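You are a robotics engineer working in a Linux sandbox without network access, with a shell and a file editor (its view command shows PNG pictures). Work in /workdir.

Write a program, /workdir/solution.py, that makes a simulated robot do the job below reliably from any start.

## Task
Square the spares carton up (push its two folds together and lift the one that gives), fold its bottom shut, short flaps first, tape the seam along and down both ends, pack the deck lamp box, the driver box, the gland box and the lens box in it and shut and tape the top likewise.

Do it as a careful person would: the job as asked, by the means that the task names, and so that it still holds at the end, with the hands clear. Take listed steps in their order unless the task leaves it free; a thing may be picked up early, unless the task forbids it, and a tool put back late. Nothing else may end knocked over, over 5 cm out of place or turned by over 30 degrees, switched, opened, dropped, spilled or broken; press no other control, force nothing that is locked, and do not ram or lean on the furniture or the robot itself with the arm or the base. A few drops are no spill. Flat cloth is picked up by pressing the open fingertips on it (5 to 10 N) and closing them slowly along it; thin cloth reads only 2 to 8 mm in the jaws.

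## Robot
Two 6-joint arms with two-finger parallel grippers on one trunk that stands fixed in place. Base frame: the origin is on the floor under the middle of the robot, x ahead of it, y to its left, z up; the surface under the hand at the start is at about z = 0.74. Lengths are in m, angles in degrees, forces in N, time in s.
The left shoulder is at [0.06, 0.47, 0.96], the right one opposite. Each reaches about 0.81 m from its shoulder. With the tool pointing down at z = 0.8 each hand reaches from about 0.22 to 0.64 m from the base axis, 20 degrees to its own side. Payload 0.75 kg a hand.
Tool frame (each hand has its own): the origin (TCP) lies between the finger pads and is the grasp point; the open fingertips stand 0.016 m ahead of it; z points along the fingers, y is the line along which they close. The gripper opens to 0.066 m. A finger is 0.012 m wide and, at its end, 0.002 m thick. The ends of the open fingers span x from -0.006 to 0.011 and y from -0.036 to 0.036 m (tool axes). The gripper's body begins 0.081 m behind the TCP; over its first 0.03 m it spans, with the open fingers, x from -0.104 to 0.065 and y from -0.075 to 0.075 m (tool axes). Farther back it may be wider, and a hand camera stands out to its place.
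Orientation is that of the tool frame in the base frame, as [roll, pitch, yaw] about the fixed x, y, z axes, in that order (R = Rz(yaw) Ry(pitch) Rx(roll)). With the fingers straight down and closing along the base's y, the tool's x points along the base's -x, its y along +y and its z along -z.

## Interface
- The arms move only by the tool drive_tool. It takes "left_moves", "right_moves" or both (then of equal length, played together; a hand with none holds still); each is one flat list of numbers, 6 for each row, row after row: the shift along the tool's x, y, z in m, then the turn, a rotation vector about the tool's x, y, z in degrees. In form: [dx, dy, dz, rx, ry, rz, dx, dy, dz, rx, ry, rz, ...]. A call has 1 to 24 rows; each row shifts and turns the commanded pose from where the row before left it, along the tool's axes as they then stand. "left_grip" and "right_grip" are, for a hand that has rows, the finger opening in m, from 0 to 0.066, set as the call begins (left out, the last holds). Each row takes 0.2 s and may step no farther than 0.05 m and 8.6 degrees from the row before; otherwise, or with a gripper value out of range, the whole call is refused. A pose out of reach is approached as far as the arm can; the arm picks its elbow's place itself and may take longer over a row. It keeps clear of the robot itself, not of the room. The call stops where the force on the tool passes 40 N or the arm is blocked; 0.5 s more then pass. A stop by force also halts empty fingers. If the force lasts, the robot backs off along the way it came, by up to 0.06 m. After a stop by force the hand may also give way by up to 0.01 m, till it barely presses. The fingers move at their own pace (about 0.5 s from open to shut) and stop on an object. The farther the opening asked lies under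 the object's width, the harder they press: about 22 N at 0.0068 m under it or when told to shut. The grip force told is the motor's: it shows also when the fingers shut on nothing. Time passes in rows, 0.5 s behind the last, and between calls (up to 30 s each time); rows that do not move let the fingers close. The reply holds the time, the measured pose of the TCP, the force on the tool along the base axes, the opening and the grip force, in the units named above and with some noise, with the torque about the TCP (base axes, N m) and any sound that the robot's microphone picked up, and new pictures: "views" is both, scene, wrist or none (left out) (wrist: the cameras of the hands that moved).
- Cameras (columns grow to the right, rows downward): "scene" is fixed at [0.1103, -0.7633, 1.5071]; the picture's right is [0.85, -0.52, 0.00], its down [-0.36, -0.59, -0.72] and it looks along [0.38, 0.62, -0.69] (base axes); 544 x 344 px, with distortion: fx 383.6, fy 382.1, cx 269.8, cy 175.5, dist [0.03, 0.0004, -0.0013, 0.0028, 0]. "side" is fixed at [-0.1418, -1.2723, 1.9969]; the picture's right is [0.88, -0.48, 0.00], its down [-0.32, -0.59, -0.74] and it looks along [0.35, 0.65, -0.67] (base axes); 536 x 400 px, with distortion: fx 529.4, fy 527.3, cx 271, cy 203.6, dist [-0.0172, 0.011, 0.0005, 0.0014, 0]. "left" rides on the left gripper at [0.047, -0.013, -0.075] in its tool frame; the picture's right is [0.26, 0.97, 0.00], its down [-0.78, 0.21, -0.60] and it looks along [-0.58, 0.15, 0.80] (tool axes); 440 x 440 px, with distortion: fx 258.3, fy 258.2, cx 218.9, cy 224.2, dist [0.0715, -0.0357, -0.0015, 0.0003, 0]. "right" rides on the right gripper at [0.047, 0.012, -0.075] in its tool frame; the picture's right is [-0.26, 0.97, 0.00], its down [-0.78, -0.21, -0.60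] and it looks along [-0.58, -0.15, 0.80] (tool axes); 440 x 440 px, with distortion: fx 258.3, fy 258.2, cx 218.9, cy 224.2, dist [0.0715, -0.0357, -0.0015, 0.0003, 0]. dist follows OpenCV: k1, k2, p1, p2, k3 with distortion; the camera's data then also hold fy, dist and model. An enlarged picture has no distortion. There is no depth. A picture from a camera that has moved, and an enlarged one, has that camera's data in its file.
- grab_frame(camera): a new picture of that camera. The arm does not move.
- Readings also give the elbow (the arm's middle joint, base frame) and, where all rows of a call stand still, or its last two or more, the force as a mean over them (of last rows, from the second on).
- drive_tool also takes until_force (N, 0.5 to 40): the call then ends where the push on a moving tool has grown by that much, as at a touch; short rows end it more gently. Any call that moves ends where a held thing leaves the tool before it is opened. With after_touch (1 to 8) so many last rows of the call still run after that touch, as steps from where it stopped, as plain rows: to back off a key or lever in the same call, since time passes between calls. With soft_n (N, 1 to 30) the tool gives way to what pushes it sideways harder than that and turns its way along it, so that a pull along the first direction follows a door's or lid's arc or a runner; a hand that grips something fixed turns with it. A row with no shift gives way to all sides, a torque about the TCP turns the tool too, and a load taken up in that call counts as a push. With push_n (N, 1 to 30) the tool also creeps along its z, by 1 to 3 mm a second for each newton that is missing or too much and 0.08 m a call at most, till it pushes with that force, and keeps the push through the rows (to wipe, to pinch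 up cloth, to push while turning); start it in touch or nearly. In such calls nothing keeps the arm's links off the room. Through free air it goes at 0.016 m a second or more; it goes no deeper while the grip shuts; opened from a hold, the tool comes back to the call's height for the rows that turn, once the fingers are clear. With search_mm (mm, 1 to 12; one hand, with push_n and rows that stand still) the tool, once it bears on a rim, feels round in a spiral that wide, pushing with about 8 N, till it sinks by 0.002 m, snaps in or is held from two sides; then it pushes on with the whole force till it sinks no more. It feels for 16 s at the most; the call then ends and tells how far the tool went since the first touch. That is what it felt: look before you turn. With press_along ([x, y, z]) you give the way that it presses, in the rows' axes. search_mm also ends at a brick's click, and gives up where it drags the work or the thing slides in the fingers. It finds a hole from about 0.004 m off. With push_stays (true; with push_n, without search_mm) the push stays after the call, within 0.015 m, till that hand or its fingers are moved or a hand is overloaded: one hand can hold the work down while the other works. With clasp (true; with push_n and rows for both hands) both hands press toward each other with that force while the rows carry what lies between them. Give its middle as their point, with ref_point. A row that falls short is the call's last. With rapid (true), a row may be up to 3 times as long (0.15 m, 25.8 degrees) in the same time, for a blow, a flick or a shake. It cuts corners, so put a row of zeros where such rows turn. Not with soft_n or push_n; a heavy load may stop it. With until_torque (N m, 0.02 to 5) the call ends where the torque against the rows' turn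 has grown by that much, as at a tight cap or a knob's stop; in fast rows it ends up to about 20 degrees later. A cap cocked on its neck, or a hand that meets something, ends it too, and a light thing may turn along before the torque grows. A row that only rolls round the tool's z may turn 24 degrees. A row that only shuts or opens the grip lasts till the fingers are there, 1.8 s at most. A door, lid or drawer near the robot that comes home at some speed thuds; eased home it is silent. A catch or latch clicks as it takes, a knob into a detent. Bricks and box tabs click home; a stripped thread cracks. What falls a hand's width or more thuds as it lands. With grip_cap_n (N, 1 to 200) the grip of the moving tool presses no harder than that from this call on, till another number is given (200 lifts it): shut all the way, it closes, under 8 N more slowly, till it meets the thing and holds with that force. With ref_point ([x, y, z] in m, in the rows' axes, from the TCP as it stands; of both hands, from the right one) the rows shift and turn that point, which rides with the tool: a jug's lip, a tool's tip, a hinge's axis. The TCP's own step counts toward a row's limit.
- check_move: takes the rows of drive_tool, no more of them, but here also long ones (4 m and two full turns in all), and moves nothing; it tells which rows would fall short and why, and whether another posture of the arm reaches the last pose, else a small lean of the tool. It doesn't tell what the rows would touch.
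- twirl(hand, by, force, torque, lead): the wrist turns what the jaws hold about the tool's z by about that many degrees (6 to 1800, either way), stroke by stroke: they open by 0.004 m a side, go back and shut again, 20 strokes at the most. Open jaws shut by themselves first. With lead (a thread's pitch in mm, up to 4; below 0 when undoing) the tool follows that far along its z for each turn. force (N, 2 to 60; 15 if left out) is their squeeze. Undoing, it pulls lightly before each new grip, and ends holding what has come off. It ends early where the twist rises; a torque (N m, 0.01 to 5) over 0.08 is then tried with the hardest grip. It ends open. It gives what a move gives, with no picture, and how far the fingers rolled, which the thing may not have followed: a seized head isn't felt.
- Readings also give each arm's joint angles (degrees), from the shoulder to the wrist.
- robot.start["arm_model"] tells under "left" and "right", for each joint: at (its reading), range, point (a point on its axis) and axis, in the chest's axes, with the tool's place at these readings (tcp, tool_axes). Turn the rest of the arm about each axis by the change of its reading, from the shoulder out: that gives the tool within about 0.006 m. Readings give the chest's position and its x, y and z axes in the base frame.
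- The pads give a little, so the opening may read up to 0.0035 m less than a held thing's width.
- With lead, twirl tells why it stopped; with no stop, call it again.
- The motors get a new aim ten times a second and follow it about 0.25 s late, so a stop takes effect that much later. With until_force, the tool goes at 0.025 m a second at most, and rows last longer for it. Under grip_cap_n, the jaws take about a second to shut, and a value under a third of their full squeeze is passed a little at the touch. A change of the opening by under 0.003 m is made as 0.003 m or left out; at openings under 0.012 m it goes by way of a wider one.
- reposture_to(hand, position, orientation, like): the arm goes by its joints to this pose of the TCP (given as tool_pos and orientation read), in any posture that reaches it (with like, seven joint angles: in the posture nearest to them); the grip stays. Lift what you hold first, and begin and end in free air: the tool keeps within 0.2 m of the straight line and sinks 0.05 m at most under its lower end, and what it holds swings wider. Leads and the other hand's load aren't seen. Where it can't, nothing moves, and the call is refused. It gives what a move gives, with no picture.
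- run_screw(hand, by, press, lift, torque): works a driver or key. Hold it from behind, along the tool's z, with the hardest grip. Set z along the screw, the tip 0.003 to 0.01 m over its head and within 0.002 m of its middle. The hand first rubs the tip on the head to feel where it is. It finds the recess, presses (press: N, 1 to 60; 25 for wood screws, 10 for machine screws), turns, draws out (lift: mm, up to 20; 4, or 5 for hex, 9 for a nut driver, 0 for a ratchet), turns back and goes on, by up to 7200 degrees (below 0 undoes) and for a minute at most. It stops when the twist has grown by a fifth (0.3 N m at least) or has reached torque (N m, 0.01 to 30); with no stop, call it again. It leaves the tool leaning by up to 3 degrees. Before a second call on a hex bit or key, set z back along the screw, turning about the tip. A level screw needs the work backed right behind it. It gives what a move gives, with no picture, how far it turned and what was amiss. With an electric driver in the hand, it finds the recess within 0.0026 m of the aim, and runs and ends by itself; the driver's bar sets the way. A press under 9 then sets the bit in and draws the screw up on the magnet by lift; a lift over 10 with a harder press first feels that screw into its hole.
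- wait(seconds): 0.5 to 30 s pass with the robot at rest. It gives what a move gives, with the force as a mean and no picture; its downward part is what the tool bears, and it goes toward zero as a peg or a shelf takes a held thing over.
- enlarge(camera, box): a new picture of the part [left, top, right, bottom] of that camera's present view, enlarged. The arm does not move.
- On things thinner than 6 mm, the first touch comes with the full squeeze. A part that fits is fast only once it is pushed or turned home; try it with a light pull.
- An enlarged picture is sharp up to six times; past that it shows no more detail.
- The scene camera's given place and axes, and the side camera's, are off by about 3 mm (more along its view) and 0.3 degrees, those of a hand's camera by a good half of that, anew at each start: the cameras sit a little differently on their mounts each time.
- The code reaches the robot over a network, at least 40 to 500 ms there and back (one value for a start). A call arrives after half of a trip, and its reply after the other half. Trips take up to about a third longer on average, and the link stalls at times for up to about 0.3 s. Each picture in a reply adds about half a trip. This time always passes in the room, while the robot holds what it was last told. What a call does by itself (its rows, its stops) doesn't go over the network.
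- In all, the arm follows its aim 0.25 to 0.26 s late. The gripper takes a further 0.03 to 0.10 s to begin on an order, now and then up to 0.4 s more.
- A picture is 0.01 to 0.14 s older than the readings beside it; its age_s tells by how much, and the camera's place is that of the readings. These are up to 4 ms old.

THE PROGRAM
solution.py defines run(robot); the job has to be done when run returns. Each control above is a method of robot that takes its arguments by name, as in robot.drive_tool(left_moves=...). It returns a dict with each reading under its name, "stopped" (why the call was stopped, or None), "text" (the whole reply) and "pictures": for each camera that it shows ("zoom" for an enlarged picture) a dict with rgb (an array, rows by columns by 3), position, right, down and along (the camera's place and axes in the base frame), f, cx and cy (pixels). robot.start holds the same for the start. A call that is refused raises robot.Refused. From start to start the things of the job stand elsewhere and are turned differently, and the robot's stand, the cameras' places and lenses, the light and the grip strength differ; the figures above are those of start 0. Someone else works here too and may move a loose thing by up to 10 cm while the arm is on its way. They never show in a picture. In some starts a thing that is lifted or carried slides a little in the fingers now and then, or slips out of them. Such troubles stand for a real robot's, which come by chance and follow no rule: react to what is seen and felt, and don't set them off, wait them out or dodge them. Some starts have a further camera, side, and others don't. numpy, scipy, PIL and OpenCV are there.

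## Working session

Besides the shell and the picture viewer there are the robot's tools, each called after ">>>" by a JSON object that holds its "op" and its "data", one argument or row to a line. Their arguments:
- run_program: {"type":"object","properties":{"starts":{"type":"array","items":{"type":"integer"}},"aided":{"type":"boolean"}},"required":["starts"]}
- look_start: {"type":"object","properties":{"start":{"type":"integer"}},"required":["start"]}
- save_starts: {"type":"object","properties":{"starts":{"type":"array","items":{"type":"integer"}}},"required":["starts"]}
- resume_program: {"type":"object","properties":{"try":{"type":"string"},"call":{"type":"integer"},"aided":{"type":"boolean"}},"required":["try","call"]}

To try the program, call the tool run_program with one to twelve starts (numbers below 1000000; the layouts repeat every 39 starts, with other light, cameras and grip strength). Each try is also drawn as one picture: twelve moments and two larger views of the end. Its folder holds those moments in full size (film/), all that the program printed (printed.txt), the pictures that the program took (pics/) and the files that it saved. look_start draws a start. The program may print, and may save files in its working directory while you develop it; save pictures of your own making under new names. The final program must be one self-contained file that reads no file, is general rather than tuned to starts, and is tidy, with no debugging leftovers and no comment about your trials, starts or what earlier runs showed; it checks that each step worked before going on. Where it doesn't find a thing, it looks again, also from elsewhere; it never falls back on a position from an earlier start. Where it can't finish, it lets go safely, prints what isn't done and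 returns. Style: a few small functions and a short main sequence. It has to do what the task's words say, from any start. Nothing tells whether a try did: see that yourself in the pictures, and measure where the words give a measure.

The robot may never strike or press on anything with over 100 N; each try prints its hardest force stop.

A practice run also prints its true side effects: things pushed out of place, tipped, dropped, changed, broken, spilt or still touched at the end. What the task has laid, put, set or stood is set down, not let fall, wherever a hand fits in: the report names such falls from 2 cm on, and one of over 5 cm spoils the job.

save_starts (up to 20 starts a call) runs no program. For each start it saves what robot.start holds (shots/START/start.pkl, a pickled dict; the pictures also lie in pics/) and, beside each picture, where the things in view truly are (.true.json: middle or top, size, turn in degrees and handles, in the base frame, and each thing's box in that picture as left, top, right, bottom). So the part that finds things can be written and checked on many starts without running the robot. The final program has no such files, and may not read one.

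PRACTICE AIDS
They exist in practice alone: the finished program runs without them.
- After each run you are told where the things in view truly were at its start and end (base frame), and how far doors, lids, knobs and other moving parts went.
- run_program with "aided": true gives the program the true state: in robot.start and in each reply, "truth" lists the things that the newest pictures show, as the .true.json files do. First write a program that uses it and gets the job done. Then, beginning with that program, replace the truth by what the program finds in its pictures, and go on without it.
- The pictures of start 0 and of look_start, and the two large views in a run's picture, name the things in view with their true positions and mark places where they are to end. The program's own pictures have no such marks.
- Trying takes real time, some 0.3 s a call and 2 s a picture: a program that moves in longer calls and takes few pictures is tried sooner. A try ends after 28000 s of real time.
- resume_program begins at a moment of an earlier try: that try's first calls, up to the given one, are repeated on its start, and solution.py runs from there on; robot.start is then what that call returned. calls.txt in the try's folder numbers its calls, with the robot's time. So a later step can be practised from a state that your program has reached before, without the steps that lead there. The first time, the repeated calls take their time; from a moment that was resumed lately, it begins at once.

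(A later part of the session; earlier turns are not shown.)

```bash
cd /workdir; cat dev/sight.py dev/survey.py
```

```text
# ------------------------------------------------------------------- sight

class View:
    """A picture, its camera, and how far off that camera may be from where it is said to be."""

    def __init__(self, picture):
        self.eye = vec(*picture["position"])
        self.axes = np.column_stack([picture[key] for key in ("right", "down", "along")])
        self.lens = np.array([[picture["f"], 0, picture["cx"]],
                              [0, picture.get("fy", picture["f"]), picture["cy"]], [0, 0, 1]])
        self.dist = vec(*picture.get("dist", [0] * 5))
        self.hand, self.doubt, self.off = None, np.repeat((0.4, 0.003), 3), np.zeros(6)
        self.rgb = cv2.GaussianBlur(picture["rgb"].astype(np.float32), (0, 0), 0.8) + 2
        red, green, blue = np.log(self.rgb).transpose(2, 0, 1)
        self.tint, self.hue = red - blue, red - 2 * green + blue

    def mount(self, hand, q):
        self.hand, self.q, self.read = hand, q, (self.eye, self.axes)

    def correct(self, errors):
        eye, self.axes = corrected(self.hand, self.q, errors, self.read)
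        self.eye, self.off = eye + self.axes @ errors[9:], np.zeros(6)

    def camera(self, off=None):
        off = self.off if off is None else off
        return self.eye + off[3:], spin(off[:3]) @ self.axes

    def pixels(self, points):
        eye, axes = self.camera()
        local = (points - eye) @ axes
        x, y = np.moveaxis(local[..., :2] / np.maximum(local[..., 2:], 1e-3), -1, 0)
        k1, k2, p1, p2, _ = self.dist
        r2 = np.minimum(x * x + y * y, 1.8)
        gain = 1 + k1 * r2 + k2 * r2 * r2
        return (self.lens[0, 2] + self.lens[0, 0] * (x * gain + 2 * p1 * x * y + p2 * (r2 + 2 * x * x)),
                self.lens[1, 2] + self.lens[1, 1] * (y * gain + 2 * p2 * x * y + p1 * (r2 + 2 * y * y)))

    def sample(self, image, points):
        """The image's values where the points appear; NaN outside it."""
        columns, rows = self.pixels(points)
        return ndimage.map_coordinates(image, [rows, columns], order=1, cval=np.nan)

    def card(self):
        """1 on card or tape, 0 on other things, NaN on the dark robot."""
        bright = self.rgb[..., 0] > 90
        counts, levels = np.histogram(self.tint[bright], 60, (0.2, 0.8))
        counts = ndimage.gaussian_filter1d(counts.astype(float), 2)
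        level = levels[24 + np.argmax(np.sqrt(counts[24:]) * (1 + np.sqrt(counts[:36])) ** 0.3)]
        share = np.clip((self.tint - level) / 0.2 + 1.1, 0, 1) * (np.abs(self.hue + 0.1) < 0.3)
        robot = (self.rgb[..., 0] < 45) | (self.rgb[..., 0] < 85) & (self.tint < level - 0.3)
        robot = ndimage.binary_dilation(ndimage.binary_opening(robot, iterations=3), iterations=2)
        return np.where(robot, np.nan, share)


def panel(corner, one, other):
    return np.array([corner, corner + one, corner + one + other, corner + other])


def block(middle, axes, size):
    """The six faces of a cuboid."""
    e = (axes * size).T
    return np.array([panel(middle - e.sum(0) / 2 + far * e[i], e[i - 1], e[i - 2])
                     for i in range(3) for far in (0, 1)])


def hits(panels, eye, rays):
    """For each ray the multiple of it at which it first meets a panel; infinite if it meets none."""
    one, other = panels[:, 1] - panels[:, 0], panels[:, 3] - panels[:, 0]
    inverse = np.linalg.inv(np.stack([one, other, np.cross(one, other)], -1))
    start, along = np.einsum("fij,fj->fi", inverse, eye - panels[:, 0]), np.einsum("fij,nj->nfi", inverse, rays)
    far = -start[:, 2] / np.where(along[..., 2] == 0, 1e-12, along[..., 2])
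    at = start[:, :2] + far[..., None] * along[..., :2]
    return np.where((far > 0) & (np.abs(at - 0.5) <= 0.5).all(-1), far, np.inf).min(1)


def edge_points(panels, count=14):
    edges = np.roll(panels, -1, 1) - panels
    points = panels[:, :, None] + edges[:, :, None] * ((np.arange(count) + 0.5) / count)[:, None]
    return points.reshape(-1, 3), np.repeat(edges.reshape(-1, 3), count, 0)


def match_outline(view, image, panels, span):
    """Where the thing's outline lies in the image, searched within span pixels of the model's."""
    eye, axes = view.camera()
    points, edges = edge_points(panels)
    rays, across = points - eye, np.cross(points - eye, edges)
    length = np.linalg.norm(across, axis=1) / np.linalg.norm(rays, axis=1)
    across /= (length * view.lens[0, 0] + 1e-12)[:, None]
    ahead, behind = (np.isfinite(hits(panels, eye, rays + k * across)) for k in (1, -1))
    index = np.flatnonzero(ahead != behind)
    across = across[index] * np.where(behind[index], 1, -1)[:, None]
    steps = np.arange(-span - 4, span + 5)
    values = view.sample(image, points[index, None] + across[:, None] * steps[:, None])
    windows = np.lib.stride_tricks.sliding_window_view(values, 9, axis=1)
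    contrast = np.nan_to_num(windows @ vec(1, 1, 1, 1, 0, -1, -1, -1, -1) / 4)
    best = np.argmax(contrast - 0.3 * np.abs(steps[4:-4]) / span, 1)
    rows = np.arange(len(index))
    found, in_sight = contrast[rows, best] > 0.55, np.isfinite(windows[:, span]).all(1)
    offset = np.nan_to_num(steps[4 + best] + windows[rows, best, 2:7].sum(1) - 2.5)
    normals = np.cross(rays[index] + across * offset[:, None], edges[index])
    normals /= np.linalg.norm(normals, axis=1, keepdims=True)
    weight = length[index] / np.linalg.norm(rays[index], axis=1)
    good = found & in_sight & (np.abs(offset) < 2.2)
    return index[found], normals[found] @ axes, np.sqrt(weight[found]), weight[good].sum(), weight[in_sight].sum()


def fit(views, images, model, guess, spread, spans=(40, 28, 18, 12, 8, 5, 4)):
    """Model values, refined with the cameras, whose outline fits the images; and the share of it that does."""
    count, doubts = len(guess), np.concatenate([spread] + [view.doubt for view in views])
    x = np.concatenate([np.zeros(count)] + [view.off / view.doubt for view in views])
    for span in spans:
        panels = model(guess + x[:count] * spread)
        matches = [match_outline(view, image, panels, span) for view, image in zip(views, images)]

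        def misfit(x):
            points, parts = edge_points(model(guess + x[:count] * spread))[0], [x]
            for view, off, (index, normals, weight, _, _) in zip(views, (x * doubts)[count:].reshape(-1, 6), matches):
                eye, axes = view.camera(off)
                local = (points[index] - eye) @ axes
                error = view.lens[0, 0] * (local * normals).sum(1) / np.linalg.norm(local, axis=1)
                parts.append(0.8 * weight * error / (1 + (4 * error / span) ** 2) ** 0.25)
            return np.concatenate(parts)

        x = least_squares(misfit, x, method="lm", max_nfev=5 * (len(x) + 1), diff_step=None).x
        for view, off in zip(views, (x * doubts)[count:].reshape(-1, 6)):
            view.off = off
    good, in_sight = np.sum([match[3:] for match in matches], 0)
    return guess + x[:count] * spread, good / (in_sight + 0.2)


# ------------------------------------------------------------------ survey

LONG, SHORT, TALL, FLAP = 0.22, 0.15, 0.102, 0.076
ERROR_SIZES = vec(0.9, 0.6, 0.6, 2.7, 2.7, 2.7, 0.005, 0.005, 0.003, 0.0018, 0.0018, 0.0018)
HOME = {"left": (vec(0.33, 0.28, 1.0), aim(-40, 80)), "right": (vec(0.33, -0.36, 1.0), aim(20, 80))}


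def flat_model(place):
    """The flat carton; its place is that of the middle of its lower long wall."""
    middle, f, u = vec(*place[:2], TABLE), heading(place[2]), heading(place[2] + 90)
    return np.array([panel(middle - half * f + start * u + low * Z, 2 * half * f, length * u + rise * Z)
                     for half, start, low, length, rise in (
                         (0.127, -0.108, 0.002, 0.216, 0), (0.123, -0.036, 0.0105, 0.142, -0.005),
                         (0.127, -0.258, 0.011, 0.216, 0.002), (0.123, -0.256, 0.006, 0.142, -0.005),
                         (0.05, -0.261, 0.007, 0.372, -0.003))])


def flat_middle(place):
    return vec(*place[:2], TABLE) - 0.075 * heading(place[2] + 90)


def plan(views, images, height, cell):
    """The images as seen from above on a level, and the places of the cells."""
    places = np.stack(np.meshgrid(np.arange(0.05, 0.8, cell), np.arange(-0.9, 0.45, cell), TABLE + height), -1)[:, :, 0]
    values = np.array([view.sample(image, places) for view, image in zip(views, images)])
    known = np.isfinite(values).sum(0)
    return np.where(known, np.nansum(values, 0) / np.maximum(known, 1), np.nan), places


def find_patch(seen, places, size, yaws):
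    """Middle and turn of the rectangle that best fits what is seen from above."""
    cell = places[0, 1, 0] - places[0, 0, 0]
    half = int(0.8 * max(size) / cell)
    x, y = np.meshgrid(*[np.arange(-half, half + 1) * cell] * 2)
    best = (-np.inf,)
    for yaw in yaws:
        beyond = np.maximum(np.abs(x * cos(yaw) + y * sin(yaw)) - size[0] / 2,
                            np.abs(y * cos(yaw) - x * sin(yaw)) - size[1] / 2)
        kernel = (beyond < 0) * 2.0 - (beyond < 0.2 * min(size))
        score = cv2.filter2D(np.nan_to_num(seen - 0.5), -1, kernel / (beyond < 0).sum())
        best = max(best, (score.max(), *places.reshape(-1, 3)[score.argmax()][:2], yaw))
    return vec(*best[1:])


def spot_flat(views):
    rough = find_patch(*plan(views, [view.card() for view in views], 0.01, 0.01), (0.25, 0.37), range(-48, 60, 6))
    return rough + 0.075 * heading(rough[2] + 90)


def viewing_pose(hand, target, az, el, roll, distance):
    """Tool pose from which the hand's camera sees the target, above the fingers, from that direction."""
    sight = vec(-0.7, -0.15 * MIRROR[hand], 0.7)
    axes = aim(az, el, roll) @ spin(unit(np.cross(sight, Z)) * np.degrees(np.arccos(unit(sight)[2])))
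    return target - axes @ (unit(sight) * distance + vec(0.047, 0.012 * MIRROR[hand], -0.075)), axes


def viewpoints(hand, target, count):
    """Poses in free air that see the target with the wrist in the most different postures."""
    options = []
    for turn, el, roll, distance in itertools.product((-50, -25, 0, 25, 50), (42, 58, 75), range(-135, 225, 45),
                                                      (0.36, 0.44, 0.52)):
        pose = viewing_pose(hand, target, azimuth(target - SHOULDER[hand]) + turn, el, roll, distance)
        wrist = pose[0] - HAND * pose[1][:, 2]
        room, q = best_posture(hand, [pose])
        if room > 10 and abs(q[4]) > 20 and min(pose[0][2] + 0.06, wrist[2]) > 0.99 and 0.22 < pose[0][0] < 0.47 > wrist[0]:
            options.append((np.r_[q, distance * 500, el], pose))
    chosen = [min(options, key=lambda o: o[0][6] - o[0][7])]
    while len(chosen) < count:
        chosen.append(max(options, key=lambda o: min(norm((o[0] - c[0])[3:6] * (1, 1.5, 0.7)) for c in chosen)
                          - 0.6 * o[0][6] + o[0][7]))
    return [pose for _, pose in sorted(chosen, key=lambda o: o[0][5])]


def arm_errors(views, place):
    """Errors of both arms, and the flat carton's place, that make the views fitted to it agree."""
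    middle, sizes = flat_middle(place), np.concatenate([ERROR_SIZES, ERROR_SIZES, (0.05, 0.05, 10)])
    seen = [view.camera() for view in views]

    def misfit(x):
        values, parts = x * sizes, [x]
        for view, (eye, axes) in zip(views, seen):
            view.correct(values[:12] if view.hand == "left" else values[12:24])
            turn = view.axes @ axes.T
            error = np.concatenate([turn_of(turn @ spin(-Z * values[26])) / 0.6,
                                    (view.eye + turn @ (middle - eye) - flat_middle(place + values[24:])) / 0.0015])
            parts.append(error / (1 + error @ error / 12) ** 0.25)
        return np.concatenate(parts)

    x = least_squares(misfit, np.zeros(27)).x
    agreeing = np.linalg.norm(misfit(x)[27:].reshape(-1, 6), axis=1) < 5
    return (x * sizes)[:12], (x * sizes)[12:24], place + (x * sizes)[24:], agreeing


def loose_fit(view, place):
    """Fit a view of an uncalibrated hand to the flat carton."""
    view.doubt, image, tries = np.repeat((4, 0.02), 3), view.card(), []
    for guess in (place, spot_flat([view])):
        eye, axes = view.camera(np.zeros(6))
        turn = spin(Z * (place[2] - guess[2]))
        shift = flat_middle(place) + turn @ (eye - flat_middle(guess)) - eye
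        view.off = np.concatenate([turn_of(turn), shift])
        tries.append((fit([view], [image], flat_model, place, np.full(3, 1e-6))[1] - 0.01 * len(tries), view.off))
    quality, view.off = max(tries, key=lambda t: t[0])
    view.doubt = np.repeat((0.5, 0.002), 3)
    return quality


def calibrate(rig):
    """Find the flat carton and, from pictures of it, how far the arms truly are from their readings."""
    for hand in HANDS:
        rig.reposture(hand, HOME[hand])
    for _ in range(3):
        rig.reposture("right", viewing_pose("right", vec(0.38, -0.28, TABLE), 20, 66, 0, 0.47))
        views = [rig.look("right"), rig.look("scene")]
        place, views = spot_flat(views), []
        for hand in ("right", "left"):
            for pose in viewpoints(hand, flat_middle(place), 6):
                rig.reposture(hand, pose)
                views.append(rig.look(hand))
            rig.reposture(hand, HOME[hand])
        good = [view for view in views if loose_fit(view, place) > 0.85]
        *errors, place, agreeing = arm_errors(good, place)
        if all(sum(view.hand == hand for view in itertools.compress(good, agreeing)) >= 4 for hand in HANDS):
            for hand, values in zip(HANDS, errors):
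                rig.arms[hand].errors = values
                rig.arms[hand].reset(rig.reading)
            return place
    raise Failed("the flat carton wasn't found")
```

```bash
cd /workdir; cat dev/aid.py dev/dbg.py dev/chk.py dev/body.py dev/looks.py dev/grid.py; cat /tmp/c1.py /tmp/c5.py; ls runs | tail -20
```

```text
def see_box(b,n):
    t=b.T[n]; return vec(*t['centre'][:2],t['yaw']+(90 if n=='gland box' else 0))
def see_boxes(b,target=vec(0.43,0.13,TABLE)):
    b.travel(left=[viewing_pose('left',target,-45,62,0,0.42)]); b.look('left'); b.look('scene')
    return {n:see_box(b,n) for n in BOXES}
def true_carton(b,stance):
    l,r=vec(*b.T['left wall']['centre']),vec(*b.T['right wall']['centre'])
    return Carton(stance,*(l+r)[:2]/2,azimuth(l-r))
def see_carton(b,stance,place,pics=True):
    watch(b,Carton(stance,*place))
    for c in ('left','right','scene'): b.look(c)
    c=true_carton(b,stance); b.mem['c']=c.place; b.mem['st']=stance
    log('   carton',stance,'off',mm(c.place[:2]-place[:2]),'%.1f'%(c.az-place[2]),state(b.reading),b.T['left wall']['centre'][2],b.T['right wall']['centre'][2])
    assert abs(b.T['left wall']['centre'][2]-TABLE-MIDDLE_HEIGHT[stance])<0.012 and norm(c.place[:2]-place[:2])<0.05
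    return c
def see_flat(b,place):
    watch(b,Carton(LYING,*place))
    for c in ('left','right','scene'): b.look(c)
    t=b.T['spares carton']; c=Carton(LYING,*t['centre'][:2],t['yaw']+180); b.mem['c']=c.place; b.mem['st']=0; log('   flat',c.place); return c
def cur(b): return Carton(b.mem['st'],*b.mem['c'])
def gun_truth(b,G0):
    t=b.T['red tape gun']; c=vec(*t['centre']); hp=vec(*t['handles'][0])
    mk=lambda w: G0@spin(Y*w[1])@spin(vec(w[0],0,w[2]))
    def res(w):
        G=mk(w)
        return np.r_[(c+G@vec(-0.0935,-0.017,0)-hp)/0.0007,(np.degrees(np.arccos(np.clip(G[2,2],-1,1)))-t['tilt'])/0.4,wrap(azimuth(G[:,0])-t['yaw'])*np.hypot(*G[:2,0])/0.4,w/(1.5,60,3)]
    return c,mk(least_squares(res,np.ones(3)).x)
def see_held_gun(b,g):
    b.T.pop('red tape gun',None)
    for c in ('left','right','scene'): b.look(c)
    if 'red tape gun' not in b.T: log('   gun unseen'); return g
    p,R=b.at('right'); c,G=gun_truth(b,R@g[1].T); g=(G.T@(p-c),G.T@R); z=g[1][:,2]; b.mem['grip']=g
    log('   grip at',mm(g[0]),'el %.0f side %.0f roll %.0f'%(np.degrees(np.arctan2(-z[2],z[0])),np.degrees(np.arcsin(z[1])),np.degrees(np.arcsin(g[1][2,1]))),'w %.1f'%(b.width('right')*1e3),b.reading['right_gripper_force'])
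    return g
def see_gun(b):
    b.travel(right=[viewing_pose('right',vec(0.44,-0.6,TABLE),-10,60,0,0.4)]); b.look('right'); b.look('scene')
    t=b.T['red tape gun']; log('   gun',t['centre'],t['yaw'],t['tilt']); return vec(*t['centre']),spin(Z*t['yaw'])
def s_cal(b):
    b.quiet=True; p=calibrate(b); t=b.T['spares carton']
    log('flat err',mm(p[:2]-t['centre'][:2]),round(p[2]-t['yaw']-90,1)); b.mem['c']=vec(p[0],p[1],p[2]+90); b.mem['st']=0
def s_park(b):
    b.quiet=True
    for _ in range(9):
        boxes=see_boxes(b); log('  ',{n[:4]:mm(p[:2]) for n,p in boxes.items()})
        todo=[n for n in BOXES if boxes[n][1]<PARKING_Y-0.02]
        if not todo: return
        park(b,max(todo,key=lambda n:boxes[n][1]),boxes)
def s_drag(b):
    b.quiet=True; f=cur(b)
    for _ in range(3):
        drag_flat(b,f); f=see_flat(b,SQUARING_PLACE)
        if norm((f.place-SQUARING_PLACE)/(0.012,0.025,6))<1: return
def s_square(b):
    b.quiet=True; square_up(b,cur(b)); see_carton(b,LYING,b.mem['c'])
def tumbler(place):
    def s_tumble(b):
        b.quiet=False; c=cur(b); tumble(b,c,place); b.quiet=True; see_carton(b,c.stance+1,place)
    return s_tumble
def s_slide(b):
    b.quiet=True; c=cur(b); slide(b,c,WORK_PLACE); see_carton(b,c.stance,WORK_PLACE)
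def flaps(b,c,*ns): return [b.T[n+(' bottom' if c.stance==1 else ' top')+' flap']['now'] for n in ns]
def s_short(b):
    b.quiet=True; c=cur(b); fold_short_flaps(b,c); see_carton(b,c.stance,c.place); assert min(flaps(b,c,'left','right'))>78
def s_long(b):
    b.quiet=True; c=cur(b); log(fold_long_flaps(b,c)); see_carton(b,c.stance,c.place); assert min(flaps(b,c,'front','back'))>35
def show_tape(b,c):
    for h in HANDS:
        p=c.at(END[h]*0.1,0,c.rim-0.02); b.travel(**{h:[viewing_pose(h,p,c.az+(180 if h=='left' else 0)+(0 if h=='left' else -25),35,0,0.3)]}); b.zoom('tape%d%s'%(c.stance,h[0]),h,p,0.12); b.look(h)
    watch(b,c)
def s_tape(b):
    b.quiet=False; c=cur(b); tape_seam(b,c,see_gun(b)); b.quiet=True; see_gun(b); see_carton(b,c.stance,c.place); assert min(flaps(b,c,'front','back'))>80; show_tape(b,c)
def s_pack(b):
    b.quiet=True; c=cur(b); b.travel(right=[HOME['right']])
    for n in BOXES:
        pack(b,n,see_boxes(b,vec(0.42,0.24,TABLE))[n],c); b.look('left'); b.look('scene')
        c=true_carton(b,UPRIGHT)
        for m in BOXES:
            d=vec(*b.T[m]['centre'])-c.at(0,0,0)
            if norm(d)<0.15: log('   ',m,mm((d@c.along,d@c.across,d[2])),b.T[m]['yaw']-c.az,b.T[m]['tilt'])
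    see_carton(b,c.stance,c.place)
def slider(place):
    def s_slide(b):
        b.quiet=True; c=cur(b); slide(b,c,place); see_carton(b,c.stance,place)
    return s_slide
ALL=[s_cal,s_park,s_drag,s_square,tumbler((0.335,-0.05,90)),s_slide,s_short,s_long,s_tape,tumbler((0.355,-0.06,95)),tumbler((0.335,-0.04,95)),slider(PACKING_PLACE),s_pack,s_slide,s_short,s_long,s_tape]
def go(b,c,g,rows,**k):
    for a,row in zip(rows,rows[1:]):
        q=b.quiet; b.quiet=True; b.move(right=gun_path(c,g,(a,row))[1:],**(k or dict(step=0.008,turn=4.5))); b.quiet=q; tell_roller(b,c,g,row)
def tell_roller(b,c,g,row):
    b.T.update(truth(b.robot.grab_frame(camera='right'))); b.T.update(truth(b.robot.grab_frame(camera='scene'))); b.n+=2; b.note()
    p,R=b.at('right'); o=c.at(0,0,c.rim+0.002); A=np.array([c.along,c.across,Z]); gc,G=gun_truth(b,R@g[1].T); ct=true_carton(b,c.stance)
    f=lambda G:'%.0f'%np.degrees(np.arctan2(-G[:,0]@c.along,-G[2,0]))
    z=G.T@R[:,2]
    log('go',b.n,row,'true',mm(A@(gc+G@ROLLER-o)),f(G),'tilt %.1f skew %.1f'%(np.degrees(np.arcsin(G[2,2])),np.degrees(np.arcsin(G[:,2]@c.along))),'wall',mm(A@(vec(*b.T['right wall']['centre'])-o)),'read',mm(A@(p+R@g[1].T@(ROLLER-g[0])-o)),f(R@g[1].T),'el %.0f'%np.degrees(np.arctan2(-z[2],z[0])),'F',mm(A@b.force('right')/1e3),'T %.2f'%(vec(*b.reading['right_ft_torque'])@c.across),'w%.1f'%(b.width('right')*1e3))
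def gpose(c,g,s,z,lean,aside=0,skew=0):
    axes=spin(Z*skew)@spin(c.along*aside)@spin(-c.across*lean)@np.column_stack([-Z,-c.along,-c.across])
    return c.at(s,0,c.rim+0.002+z)+axes@(g[0]-ROLLER),axes@g[1]
def gg(b,c,g,*rows):
    for row in rows: b.move(right=gpose(c,g,*row),step=0.008,turn=4.5); tell_roller(b,c,g,row)


# ---- DEV
import glob, json, pickle, copy, os, sys, traceback
np.set_printoptions(precision=3,suppress=True,linewidth=170)
_log=open('log.txt','w')
def log(*a):
    _log.write(' '.join(str(x) for x in a)+'\n'); _log.flush()
def truth(r):
    return {t['name'].replace('spares carton ',''):t for t in r.get('truth',[])}
def state(r):
    T=truth(r); o=[]
    for k,v in sorted(T.items()):
        if 'now' in v and abs(v['now'])>2 and k!='back wall' and not (k=='left wall' and 'right wall' in T): o.append('%s %.0f'%(''.join(w[0] for w in k.split()),v['now']))
    c=T.get('spares carton')
    return '| '+' '.join(o)+(' c%s y%d t%d'%(str(c['centre']).replace(' ',''),c['yaw'],c['tilt']) if c else '')
def mm(v): return str(np.round(np.array(v)*1e3).astype(int).tolist()).replace(' ','')
class Dev(Rig):
    quiet=False; tag=''
    def __init__(s,robot):
        super().__init__(robot); s.hist=[]; s.T={}; s.mem={}; s.n=0; s.used=[]
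        r=s.reading
        if r['t']>0:
            best=None
            for f in sorted(glob.glob('../*/hist.pkl'))[::-1][:60]:
                for e in pickle.load(open(f,'rb')):
                    d=abs(e['t']-r['t'])*0.01+sum(np.abs(np.array(r[h+'_tool_pos'])-e[h]).sum() for h in HANDS)
                    if best is None or d<=best[0]+1e-9 and (f==best[2] or d<best[0]-1e-9): best=(d,e,f)
            e=best[1]; log('resumed %.4f'%best[0],best[2],'call',e['n']); s.mem=e['mem']; s.T=e['T']; s.n=e['n']
            for h in HANDS: s.arms[h].__dict__.update(e['arms'][h])
        s.note()
    def note(s):
        r=s.reading; s.T.update(truth(r))
        s.hist.append(copy.deepcopy(dict(t=r['t'],n=s.n,left=r['left_tool_pos'],right=r['right_tool_pos'],used=s.used,q={h:np.delete(r[h+'_joint angles'],2) for h in HANDS},F={h:r[h+'_ft_force']+r[h+'_ft_torque'] for h in HANDS},arms={h:s.arms[h].__dict__ for h in HANDS},mem=s.mem,T=s.T)))
    def flush(s): pickle.dump(s.hist,open('hist.pkl','wb'))
    def call(s,name,**k):
        try: r=super().call(name,**k)
        except s.robot.Refused as e: 'no way' in str(e) or log('   ! refused',str(e)[:160]); raise
        s.n+=1; s.T.update(truth(r))
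        for l in r['text'].split('\n'):
            if 'reach' in l or 'sound' in l or 'hear' in l: log('   ! #%d'%s.n,l[:150])
        if name=='wait': s.note(); log('#%d wait'%s.n,state(r))
        return r
    def tell(s,hands,what=''):
        r=s.reading; s.used=list(hands); s.note()
        if not s.quiet or r['stopped']: log('#%d%s'%(s.n,what),*['%s%s e%s F%s%s'%(h[0].upper(),mm(s.at(h)[0]),mm(s.at(h)[0]-s.goal(h)[0]),mm(s.force(h)/1e3),'' if s.width(h)>0.065 else ' w%.0f'%(s.width(h)*1e3)) for h in hands],(r['stopped'] or '')[:75],state(r))
    def move(s,**k):
        for h in HANDS:
            if h in k:
                m=leeway(h,[s.goal(h)]+(k[h] if isinstance(k[h],list) else [k[h]]),s.arms[h].q)
                if m<2: log('   ! leeway',h,m)
        try: super().move(**k)
        finally: s.tell([h for h in HANDS if h in k])
    def swing(s,hand,q):
        try: super().swing(hand,q)
        finally:
            if s.hist[-1]['n']!=s.n: s.tell([hand],' jump')
        d=joints_in(s.reading,hand)+s.arms[hand].errors[:6]-q
        if np.abs(d).max()>5: log('   ! swing off',d.round())
    def look(s,camera):
        r=s.robot.grab_frame(camera=camera); s.T.update(truth(r)); s.n+=1
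        v=View(r['pictures'][camera]); q=None
        if camera in HANDS: q=joints_in(s.reading,camera); v.mount(camera,q); v.correct(s.arms[camera].errors)
        pickle.dump(dict(cam=camera,pic=r['pictures'][camera],q=q,errors=None if q is None else s.arms[camera].errors,T=s.T,n=s.n,mem=s.mem,tag=s.tag,hands={h:s.at(h) for h in HANDS}),open('look%03d.pkl'%s.n,'wb'))
        return v
    def sv(s,n,r,c='zoom'):
        p=r['pictures'][c]
        cv2.imwrite(n+'.png', p['rgb'][:,:,::-1])
        json.dump({k:(v.tolist() if hasattr(v,'tolist') else v) for k,v in p.items() if k!='rgb'},open(n+'.json','w'))
    def snap(s,n,cam):
        r=s.robot.grab_frame(camera=cam); s.n+=1; s.sv(n,r,cam); s.T.update(truth(r)); return r
    def zoom(s,n,cam,P,half=0.2):
        c=s.mem.get(cam) if cam in ('scene','side') else None
        if c is None:
            c=s.robot.grab_frame(camera=cam)['pictures'][cam]; s.n+=1
            if cam in ('scene','side'): s.mem[cam]={**c,'rgb':np.zeros(c['rgb'].shape[:2]+(0,))}
        d=np.array(P,float)-c['position']; z=d@c['along']
        u,v=c['cx']+c['f']*(d@c['right'])/z, c['cy']+c['f']*(d@c['down'])/z
        H,W=c['rgb'].shape[:2]; half=min(half*c['f']/norm(d),W/2); hh=half*H/W
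        u=min(max(u,half),W-half); v=min(max(v,hh),H-hh)
        r=s.robot.enlarge(camera=cam,box=[int(u-half),int(v-hh),int(u+half),int(v+hh)]); s.n+=1; s.sv(n,r); s.T.update(truth(r)); return r
def stages(robot,*fs):
    b=Dev(robot)
    try:
        for f in fs:
            b.tag=f.__name__; log('==',f.__name__,'after call',b.n,'t',b.reading['t']); f(b); b.note(); b.flush()
    except Exception: log(*[l.strip()[:110] for l in traceback.format_exc().split('\n') if l[:4]!='    '][2:])
    b.flush()
import sys
for f in ('core','sight','survey','steps','body'): exec(open('/workdir/dev/%s.py'%f).read())
sys.path.insert(0,'/workdir/dev'); from lay import things
from scipy.spatial import cKDTree
np.set_printoptions(precision=3,suppress=True,linewidth=170)
class R0:
    class Refused(Exception): pass
_HP={}
def hp(w):
    w=round(w,3)
    if w not in _HP: _HP[w]=hand_points(w,0.012)
    return _HP[w]
def ring(c,r,h):
    return np.array([[c[0]+r*cos(a),c[1]+r*sin(a),z] for a in range(0,360,20) for z in (-h,0,h)])
GUNP=np.vstack([ring((0.034,0.0095),0.053,0.027),ring((0.1415,-0.05),0.011,0.027),box_points((-0.1535,-0.024,-0.029,-0.007,-0.017,0.017),0.015),box_points((0.08,0.14,-0.05,-0.02,-0.027,0.027),0.015)])
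def capsule(a,b,r):
    d=unit(b-a); e=unit(np.cross(d,vec(0.3,0.2,0.9))); f=np.cross(d,e)
    return np.array([a+(b-a)*s+r*(e*cos(k)+f*sin(k)) for s in np.linspace(0,1,14) for k in range(0,360,45)])
def boxdist(P,c,R,half):
    d=np.abs((P-c)@R)-half
    return (np.linalg.norm(np.maximum(d,0),axis=1)+np.minimum(d.max(1),0)).min()
class Fake(Rig):
    def __init__(s):
        s.robot=R0; s.arms={}; s.w={h:OPEN for h in HANDS}; s.S=[]; s.gun=None; s.t=0; s.obs={}; s.k=0; s.notes=[]
        for h in HANDS:
            a=Arm.__new__(Arm); a.hand=h; a.load=NO_LOAD; a.errors=np.zeros(12); a.way=np.zeros(6); a.sure=True
            a.q=best_posture(h,[HOME[h]])[1]; a.sent=a.command(HOME[h],a.q); s.arms[h]=a
        s.reading={'stopped':None,'text':'','right_gripper_force':27}
    def at(s,h): return s.goal(h)
    def force(s,h): return np.zeros(3)
    def width(s,h): return s.w[h]
    def rec(s,q=None):
        qq={h:s.arms[h].q.copy() for h in HANDS}; qq.update(q or {})
        s.S.append((qq,dict(s.w),s.gun if s.arms['right'].load[0] else None,s.k))
    def rows_to(s,c): s.rec(); return super().rows_to(c)
    def move(s,**k):
        s.k+=1; s.w.update(k.get('grips') or {}); return super().move(**k)
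    def follow(s,limit=0,**p): return s.move(step=0.012,turn=4,**p)
    def call(s,name,**k):
        if name=='drive_tool': s.t+=0.8+0.2*max(len(v) for n,v in k.items() if 'moves' in n)/6
        if name=='wait': s.t+=k['seconds']
        if name=='reposture_to':
            h=k['hand']; q=np.delete(k['like'],2); q0=s.arms[h].q; s.k+=1; s.t+=3; s.notes.append('jump %s k%d %s'%(h[0],s.k,(q-q0).round()))
            for x in np.linspace(q0,q,int(np.abs(q-q0).max()/6)+2): s.rec({h:x})
        return s.reading
    def report(s,tag,obs={},show=True,lim=0.02):
        res={}
        def put(n,v,k):
            if n not in res or v<res[n][0]: res[n]=(v,k)
        for q,w,gun,k in s.S:
            P={}
            for h in HANDS:
                e,wr,p,_,_,R=chain(h,q[h]); H=hp(w[h]); body=H[:,2]<-0.03
                parts={h[0].upper()+'tip':H[~body]@R.T+p,h[0].upper()+'hand':H[body]@R.T+p,h[0].upper()+'arm':np.vstack([capsule(e,wr,0.04),capsule((e+SHOULDER[h])/2,e,0.04)])}
                if h=='right' and gun is not None: parts['gun']=((GUNP-gun[0])@gun[1])@R.T+p
                P[h]=np.vstack(list(parts.values()))
                put(h[0]+' joint',min((q[h]-JOINT_LOW).min(),(JOINT_HIGH-q[h]).min())/1000,k); put(h[0]+' reach',REACH-norm(wr-SHOULDER[h]),k)
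                for n,pts in parts.items():
                    put(n+'-table',pts[:,2].min()-TABLE,k)
                    put(n+'-platform',boxdist(pts,vec(-0.12,0,0.79),np.eye(3),vec(0.3,0.65,0.04)),k)
                    for on,bs in obs.items():
                        for b in bs: put(n+'-'+on,boxdist(pts,*b),k)
            put('arms',cKDTree(P['left']).query(P['right'])[0].min(),k)
        o=['%s %.0f@%d'%(n,v*1e3,k) for n,(v,k) in res.items() if v<lim]
        if show: print('%-10s t%.0f'%(tag,s.t),'; '.join(o),*s.notes)
        s.S=[]; s.k=0; s.t=0; s.notes=[]; return res
def leaflet(x=0.465,y=-0.242,yaw=-7.3):
    R=spin(Z*yaw)@spin(Y*30); return [(vec(x,y,TABLE)+R@vec(0.02,0,0.15),R,vec(0.02,0.21,0.15))]
def static(b,h,poses,gun=None):
    m,q=best_posture(h,poses)
    if m==-360: return False
    b.gun=gun; b.arms['right'].load=(0.43,np.zeros(3)) if gun else NO_LOAD
    for p in poses: q=nearest_posture(h,p,q); b.rec({h:q})
    return m
def solid(c,h,half_w=0.077,w0=0): return [(c.at(0,w0,h/2),np.column_stack([c.along,-c.across,Z]),vec(0.113,half_w,h/2))]
def shell(c,lo,hi,ends=True):
    R=np.column_stack([c.along,-c.across,Z]); m=(lo+hi)/2; hh=(hi-lo)/2
    return [(c.at(0,s*0.086,m),R,vec(0.113,0.012,hh)) for s in (1,-1)]+[(c.at(s*0.122,0,m),R,vec(0.012,0.076,hh)) for s in (1,-1) if ends]
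PARKED=[(vec(0.4,0.285,0.761),np.eye(3),vec(0.15,0.044,0.021))]
HELD=[(vec(-0.048,-0.018,-0.008),aim(0,105,180))]
def see_held_gun(rig,g):
    rig.gun=HELD[0]; return rig.gun
# offline collision shapes (tool frame boxes: xlo,xhi,ylo,yhi,zlo,zhi)
def hand_boxes(w=0.066):
    B=[(-0.017,0.022,-0.076,0.076,-0.10,-0.076),(0.04,0.064,-0.024,0.024,-0.096,-0.072),(0.02,0.045,-0.012,0.012,-0.105,-0.092),
       (-0.11,-0.062,-0.022,0.022,-0.135,-0.098),(-0.07,-0.02,-0.018,0.018,-0.14,-0.115),(-0.032,0.032,-0.033,0.033,-0.17,-0.10),(-0.034,0.034,-0.04,0.04,-0.235,-0.17)]
    for s in (1,-1):
        for z0,z1,x0,x1,th in ((0.0,0.016,-0.006,0.011,0.005),(-0.025,0.0,-0.013,0.02,0.012),(-0.076,-0.025,-0.024,0.031,0.026)):
            B.append((x0,x1,*sorted((s*w/2,s*(w/2+th))),z0,z1))
    return B
def box_points(b,n=0.006):
    g=[np.linspace(b[2*i],b[2*i+1],int((b[2*i+1]-b[2*i])/n)+2) for i in range(3)]
    P=np.stack(np.meshgrid(*g,indexing='ij'),-1); m=np.ones(P.shape[:3],bool); m[1:-1,1:-1,1:-1]=False
    return P[m]
def hand_points(w=0.066,n=0.006): return np.vstack([box_points(b,n) for b in hand_boxes(w)])
def draw_boxes(im,view,pose,B,col=(0,255,0)):
    for b in B:
        C=np.array([[b[i],b[2+j],b[4+k]] for i in (0,1) for j in (0,1) for k in (0,1)])@pose[1].T+pose[0]
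        u,v=view.pixels(C)
        for i in range(8):
            for d in (1,2,4):
                if not i&d: cv2.line(im,(int(u[i]),int(v[i])),(int(u[i+d]),int(v[i+d])),col,1,cv2.LINE_AA)
def load_pic(f):
    d=json.load(open(f+'.json')); im=cv2.imread(f+'.png'); d['rgb']=im[:,:,::-1]; return View(d),im
import sys,pickle,glob,cv2,numpy as np
exec(open('/workdir/dev/lab.py').read().replace("import sys,pickle,json,glob","import json"))
d=sys.argv[1]; d=sorted(glob.glob('/workdir/runs/*'))[-1] if d=='-' else '/workdir/runs/'+d
fs=sorted(glob.glob(d+'/look*.pkl'))
if len(sys.argv)==2: print([(f[-7:-4],pickle.load(open(f,'rb'))['cam'][0]) for f in fs]); sys.exit()
sheet([pickle.load(open(d+'/look%03d.pkl'%int(n),'rb'))['pic']['rgb'][:,:,::-1].copy() for n in sys.argv[4:]],int(sys.argv[2]),float(sys.argv[3]))
import sys,cv2,numpy as np
cols=int(sys.argv[1]); sc=float(sys.argv[2]); fs=sys.argv[3:]
ims=[]
for f in fs:
    im=cv2.imread(f)
    im=cv2.resize(im,None,fx=sc,fy=sc,interpolation=cv2.INTER_CUBIC if sc>1 else cv2.INTER_AREA)
    cv2.putText(im,f.split('/')[-1][:-4],(3,14),0,0.5,(0,255,255),1)
    ims.append(im)
H=max(i.shape[0] for i in ims);W=max(i.shape[1] for i in ims)
ims=[cv2.copyMakeBorder(i,0,H-i.shape[0],0,W-i.shape[1],0) for i in ims]
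while len(ims)%cols: ims.append(ims[0]*0)
cv2.imwrite('/workdir/pics/t.png',np.vstack([np.hstack(ims[i:i+cols]) for i in range(0,len(ims),cols)]))
exec(open('/workdir/dev/chk.py').read())
b=Fake(); O={'leaf':leaflet(),'boxes':PARKED}
def do(tag,f,*a,**obs):
    try: f(b,*a)
    except Failed as e: print(tag,'FAILED',e,'k',b.k)
    b.report(tag,{**O,**obs})
A=Carton(LYING,*SQUARING_PLACE); do('watch',watch,A); do('tumble',tumble,A,(0.335,-0.05,90))
B=Carton(BOTTOM_UP,0.335,-0.05,90); do('watch',watch,B,c=solid(B,0.254))
do('slide',slide,B,WORK_PLACE); B=Carton(BOTTOM_UP,*WORK_PLACE); do('watch',watch,B,c=solid(B,0.254))
def shut(B):
    do('short',fold_short_flaps,B,c=shell(B,0,B.rim+0.076,False)); do('watch',watch,B,c=solid(B,B.rim+0.076))
    do('long',fold_long_flaps,B,c=solid(B,B.rim)); do('watch',watch,B,c=solid(B,B.rim+0.054))
    b.gun=GUN_GRASP
    do('tape',tape_seam,B,(vec(0.44,-0.6,0.769),spin(Z*15)),c=solid(B,B.rim+0.002)); do('watch',watch,B,c=solid(B,B.rim))
shut(B)
do('tumble',tumble,B,(0.355,-0.06,95)); C=Carton(ON_SIDE,0.355,-0.06,95); do('watch',watch,C,c=solid(C,0.154,0.09,-0.037))
do('tumble',tumble,C,(0.335,-0.04,95)); D=Carton(UPRIGHT,0.335,-0.04,95); do('watch',watch,D,c=solid(D,0.18)); do('slide',slide,D,PACKING_PLACE); D=Carton(UPRIGHT,*PACKING_PLACE); do('watch',watch,D,c=solid(D,0.18))
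b.travel(right=[HOME['right']]); O={}
for n,x in zip(BOXES,(0.28,0.56,0.45,0.53)): do('pack',pack,n,vec(x,0.285,90),D,wall=shell(D,0,0.103),flap=shell(D,0.103,0.179))
do('watch',watch,D,c=solid(D,0.18))
do('slide',slide,D,WORK_PLACE); D=Carton(UPRIGHT,*WORK_PLACE); do('watch',watch,D,c=solid(D,0.18))
shut(D)
exec(open('/workdir/dev/chk.py').read())
b=Fake()
for st in (1,3):
  for el in (88,96,104):
    B=Carton(st,*WORK_PLACE); HELD[0]=(vec(-0.047,-0.018,-0.009),aim(0,el,180)); b.gun=GUN_GRASP
    try: tape_seam(b,B,(vec(0.44,-0.6,0.769),spin(Z*15)))
    except Failed as e: print(e,b.k)
    print(best_posture('right',gun_path(B,HELD[0],FIRST_END))[0],best_posture('right',gun_path(B,HELD[0],SECOND_END))[0])
    b.notes=[]; b.report('%d el%d'%(st,el),dict(leaf=leaflet()))
053_start10
054_start10
055_start10
056_start10
057_start0
057_start24
057_start35
058_start24
059_start24
060_start24
061_start24
062_start24
063_start35
064_start24
065_start24
066_start24
067_start24
068_start24
069_start24
070_start24
```

```bash
cd /workdir; cat runs/070_start24/log.txt | cut -c1-230; ls runs/070_start24; tail -5 solution.py; cat runs/069_start24/log.txt | cut -c1-230
```

```text
resumed 0.0005 ../069_start24/hist.pkl call 180
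== s_t after call 180 t 282.5
go 184 (-0.15, -0.05, -72, 0) true [-150,2,-56] -71 tilt 0.0 skew 0.5 wall [-112,0,-53] read [-150,-2,-55] -71 el 96 F [1,-2,0] T -0.27 w22.0
   ! #185 heard: rip
go 187 (-0.11, -0.05, -72, 0) true [-118,3,-52] -71 tilt -1.0 skew 0.3 wall [-104,0,-53] read [-117,4,-51] -71 el 97 F [-5,4,-9] T -0.30 w22.0
   ! #188 heard: rip
go 190 (-0.11, -0.025, -72, 0) true [-117,2,-31] -70 tilt 0.1 skew 0.3 wall [-103,0,-52] read [-116,4,-29] -71 el 97 F [-5,3,-10] T -0.46 w22.0
go 193 (-0.11, 0, -72, 0) true [-116,2,-4] -71 tilt -0.9 skew 0.3 wall [-103,0,-52] read [-115,3,-1] -72 el 97 F [-5,3,-10] T -0.24 w22.0
go 196 (-0.112, 0.018, -65, 0) true [-113,-2,13] -64 tilt 0.0 skew -0.4 wall [-103,0,-53] read [-112,-1,16] -65 el 97 F [0,2,-9] T -0.19 w22.0
go 200 (-0.11, 0.016, 0, 0) true [-114,-3,15] 1 tilt 1.1 skew 0.1 wall [-103,0,-53] read [-110,0,14] -0 el 97 F [0,-1,-9] T 0.11 w22.0
go 203 (-0.1, 0.012, 0, 0) true [-102,0,15] -0 tilt 0.0 skew 0.1 wall [-103,0,-53] read [-100,0,13] -0 el 97 F [-3,-4,-4] T 0.05 w22.0
   ! #204 heard: rip
go 206 (-0.098, -0.002, 0, 0) true [-103,3,11] 0 tilt -0.8 skew 0.8 wall [-103,0,-53] read [-100,5,9] 0 el 97 F [-3,1,6] T -0.06 w22.0
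   ! #207 heard: rip
go 209 (-0.05, -0.002, 0, 0) true [-54,0,11] -0 tilt 0.0 skew 0.1 wall [-103,0,-53] read [-49,4,8] -1 el 98 F [-4,-3,3] T 0.13 w22.0
   ! #212 heard: rip, rip
go 214 (0.03, -0.002, 0, 0) true [27,-1,11] -0 tilt 0.2 skew 0.8 wall [-103,0,-53] read [30,4,7] -0 el 98 F [-5,-3,2] T 0.15 w22.0
   ! #215 heard: rip, rip
go 217 (0.106, -0.002, 0, 0) true [102,-1,11] -0 tilt 0.8 skew -0.3 wall [-103,0,-53] read [107,4,6] -1 el 98 F [-5,-3,2] T 0.15 w22.0
go 220 (0.106, 0.009, 10, 0) true [104,-5,12] 10 tilt 1.9 skew -0.8 wall [-103,0,-53] read [109,1,6] 10 el 98 F [-5,-3,-4] T 0.14 w22.0
go 224 (0.11, 0.009, 65, 0) true [110,-4,13] 64 tilt 1.1 skew 1.4 wall [-103,0,-53] read [110,0,6] 64 el 98 F [-7,-4,-4] T 0.28 w22.0
go 227 (0.13, 0.004, 80, 5) true [132,-2,5] 79 tilt 6.0 skew 1.2 wall [-103,0,-53] read [131,2,-2] 79 el 98 F [-9,-5,-2] T 0.28 w22.0
go 230 (0.132, -0.01, 80, 10) true [134,-5,-7] 80 tilt 10.9 skew 1.6 wall [-103,0,-53] read [133,0,-15] 80 el 98 F [-9,-5,-2] T 0.31 w22.0
   ! #231 heard: rip
go 233 (0.116, -0.01, 80, 10) true [134,-9,-17] 74 tilt 10.0 skew 0.4 wall [-103,0,-53] read [127,-3,-12] 78 el 98 F [14,4,-6] T 0.64 w22.8
   ! #234 heard: rip
go 236 (0.106, -0.01, 80, 10) true [133,-12,-29] 70 tilt 10.0 skew 0.5 wall [-103,0,-53] read [118,-4,-13] 78 el 98 F [14,4,-6] T 0.75 w24.0
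   ! #237 heard: rip
go 239 (0.096, -0.01, 80, 10) true [134,-14,-44] 64 tilt 10.0 skew 0.4 wall [-103,0,-53] read [109,-4,-14] 77 el 98 F [14,4,-6] T 0.84 w25.2
go 242 (0.086, -0.01, 80, 10) true [125,-13,-44] 64 tilt 10.0 skew -0.2 wall [-110,3,-53] read [99,-4,-14] 77 el 97 F [14,2,-6] T 0.91 w25.6
go 245 (0.078, -0.01, 80, 10) true [122,-12,-51] 61 tilt 10.1 skew -0.4 wall [-114,5,-53] read [91,-4,-15] 77 el 97 F [13,3,-6] T 0.93 w26.4
go 248 (0.14, -0.02, 65, 10) true [178,-4,-52] 49 tilt 10.9 skew -1.1 wall [-114,5,-53] read [139,1,-23] 65 el 96 F [-10,-4,-3] T 0.25 w26.4
   ! #249 heard: snap
go 251 (0.2, 0.01, 45, 0) true [247,4,-2] 28 tilt -0.0 skew -0.8 wall [-114,5,-53] read [201,0,11] 45 el 96 F [1,0,-7] T 0.21 w26.4
a.json
a.png
b.json
b.png
calls.txt
film
film.png
hist.pkl
log.txt
pics
printed.txt
solution.py
    b.quiet=True; c=cur(b); g=b.mem['grip']
    go(b,c,g,((-0.15,-0.05,-48,0),)+FIRST_END[1:]); hold_aside(b,c); go(b,c,g,SECOND_END)
    b.shift(right=Z * 0.06); b.swing("right", carrying(b.arms["right"].q[0] - 10)); b.swing("right", carrying(0)); b.shift(left=Z * 0.1); b.grip(left=OPEN)
    p=c.at(0.1,0,c.rim-0.02); b.travel(left=[viewing_pose('left',p,c.az+180,35,0,0.3)]); b.zoom('a','left',p,0.14); b.zoom('b','scene',c.at(-0.05,0,0.15),0.16)
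def run(robot): stages(robot,s_t)
resumed 0.0000 ../068_start24/hist.pkl call 170
== s_h after call 170 t 274.2
   grip at [-45,-16,-8] el 96 side -0 roll 0 w 22.0 23.5
== s_t after call 183 t 286.8
go 187 (-0.122, -0.05, -48, 0, 4) true [-126,3,-47] -47 tilt -0.9 skew -3.6 wall [-112,0,-53] read [-126,2,-49] -47 el 96 F [-4,3,-8] T -0.29 w22.0
go 190 (-0.116, -0.05, -48, 0, 4) true [-126,5,-51] -46 tilt -1.0 skew -3.3 wall [-112,0,-53] read [-125,3,-50] -47 el 96 F [-4,4,-6] T -0.48 w22.0
   ! #191 heard: rip
go 193 (-0.11, -0.05, -48, 0, 4) true [-127,3,-58] -43 tilt -0.8 skew -4.2 wall [-112,0,-53] read [-121,5,-52] -46 el 97 F [-6,4,-8] T -0.57 w22.4
go 196 (-0.104, -0.05, -48, 0, 4) true [-128,2,-67] -40 tilt -0.8 skew -4.4 wall [-112,0,-53] read [-116,5,-53] -46 el 97 F [-6,5,-7] T -0.63 w23.2
go 200 (-0.122, -0.05, -48, 0, 0) true [-135,-3,-64] -42 tilt -0.8 skew -2.2 wall [-112,0,-53] read [-123,0,-49] -48 el 97 F [-1,4,-9] T -0.11 w23.2
go 203 (-0.116, -0.05, -48, 0, 0) true [-127,-3,-66] -41 tilt -0.8 skew -2.2 wall [-112,0,-53] read [-116,1,-50] -48 el 97 F [-2,4,-7] T -0.13 w23.2
go 206 (-0.11, -0.05, -48, 0, 0) true [-126,-1,-67] -41 tilt -0.8 skew -1.2 wall [-112,0,-53] read [-115,2,-52] -47 el 97 F [-3,4,-8] T -0.32 w22.8
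go 209 (-0.104, -0.05, -48, 0, 0) true [-126,0,-68] -40 tilt -0.7 skew -0.6 wall [-112,0,-53] read [-114,4,-53] -46 el 97 F [-6,4,-9] T -0.65 w23.2
go 213 (-0.122, -0.05, -48, 0, -2) true [-136,-2,-66] -41 tilt -0.8 skew 0.5 wall [-112,0,-53] read [-124,1,-50] -48 el 97 F [-1,3,-8] T -0.13 w23.2
go 216 (-0.116, -0.05, -48, 0, -2) true [-130,-1,-65] -41 tilt -0.9 skew 0.6 wall [-112,0,-53] read [-118,1,-49] -47 el 97 F [-1,4,-9] T -0.08 w23.2
go 219 (-0.11, -0.05, -48, 0, -2) true [-127,-1,-68] -41 tilt -0.9 skew 0.8 wall [-112,0,-53] read [-114,3,-51] -47 el 97 F [-3,4,-8] T -0.25 w23.2
go 222 (-0.104, -0.05, -48, 0, -2) true [-125,-1,-68] -41 tilt -0.8 skew 0.9 wall [-112,0,-53] read [-114,4,-53] -46 el 97 F [-5,4,-7] T -0.48 w23.2
go 225 (-0.108, -0.04, -48, 0, -2) true [-126,-3,-59] -40 tilt 0.1 skew 0.9 wall [-112,0,-53] read [-113,1,-43] -47 el 97 F [-2,0,-8] T -0.36 w23.2
go 228 (-0.108, -0.03, -48, 0, -2) true [-126,-4,-50] -40 tilt 0.1 skew 0.9 wall [-112,0,-53] read [-113,1,-34] -47 el 98 F [-2,1,-10] T -0.33 w23.2
go 231 (-0.108, -0.02, -48, 0, -2) true [-126,-3,-40] -41 tilt 0.1 skew 1.0 wall [-112,0,-53] read [-113,1,-25] -47 el 97 F [-2,0,-9] T -0.41 w23.2
go 234 (-0.108, -0.01, -48, 0, -2) true [-125,-3,-30] -41 tilt 0.1 skew 1.6 wall [-112,0,-53] read [-113,0,-15] -47 el 97 F [-2,0,-9] T -0.45 w23.2
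```

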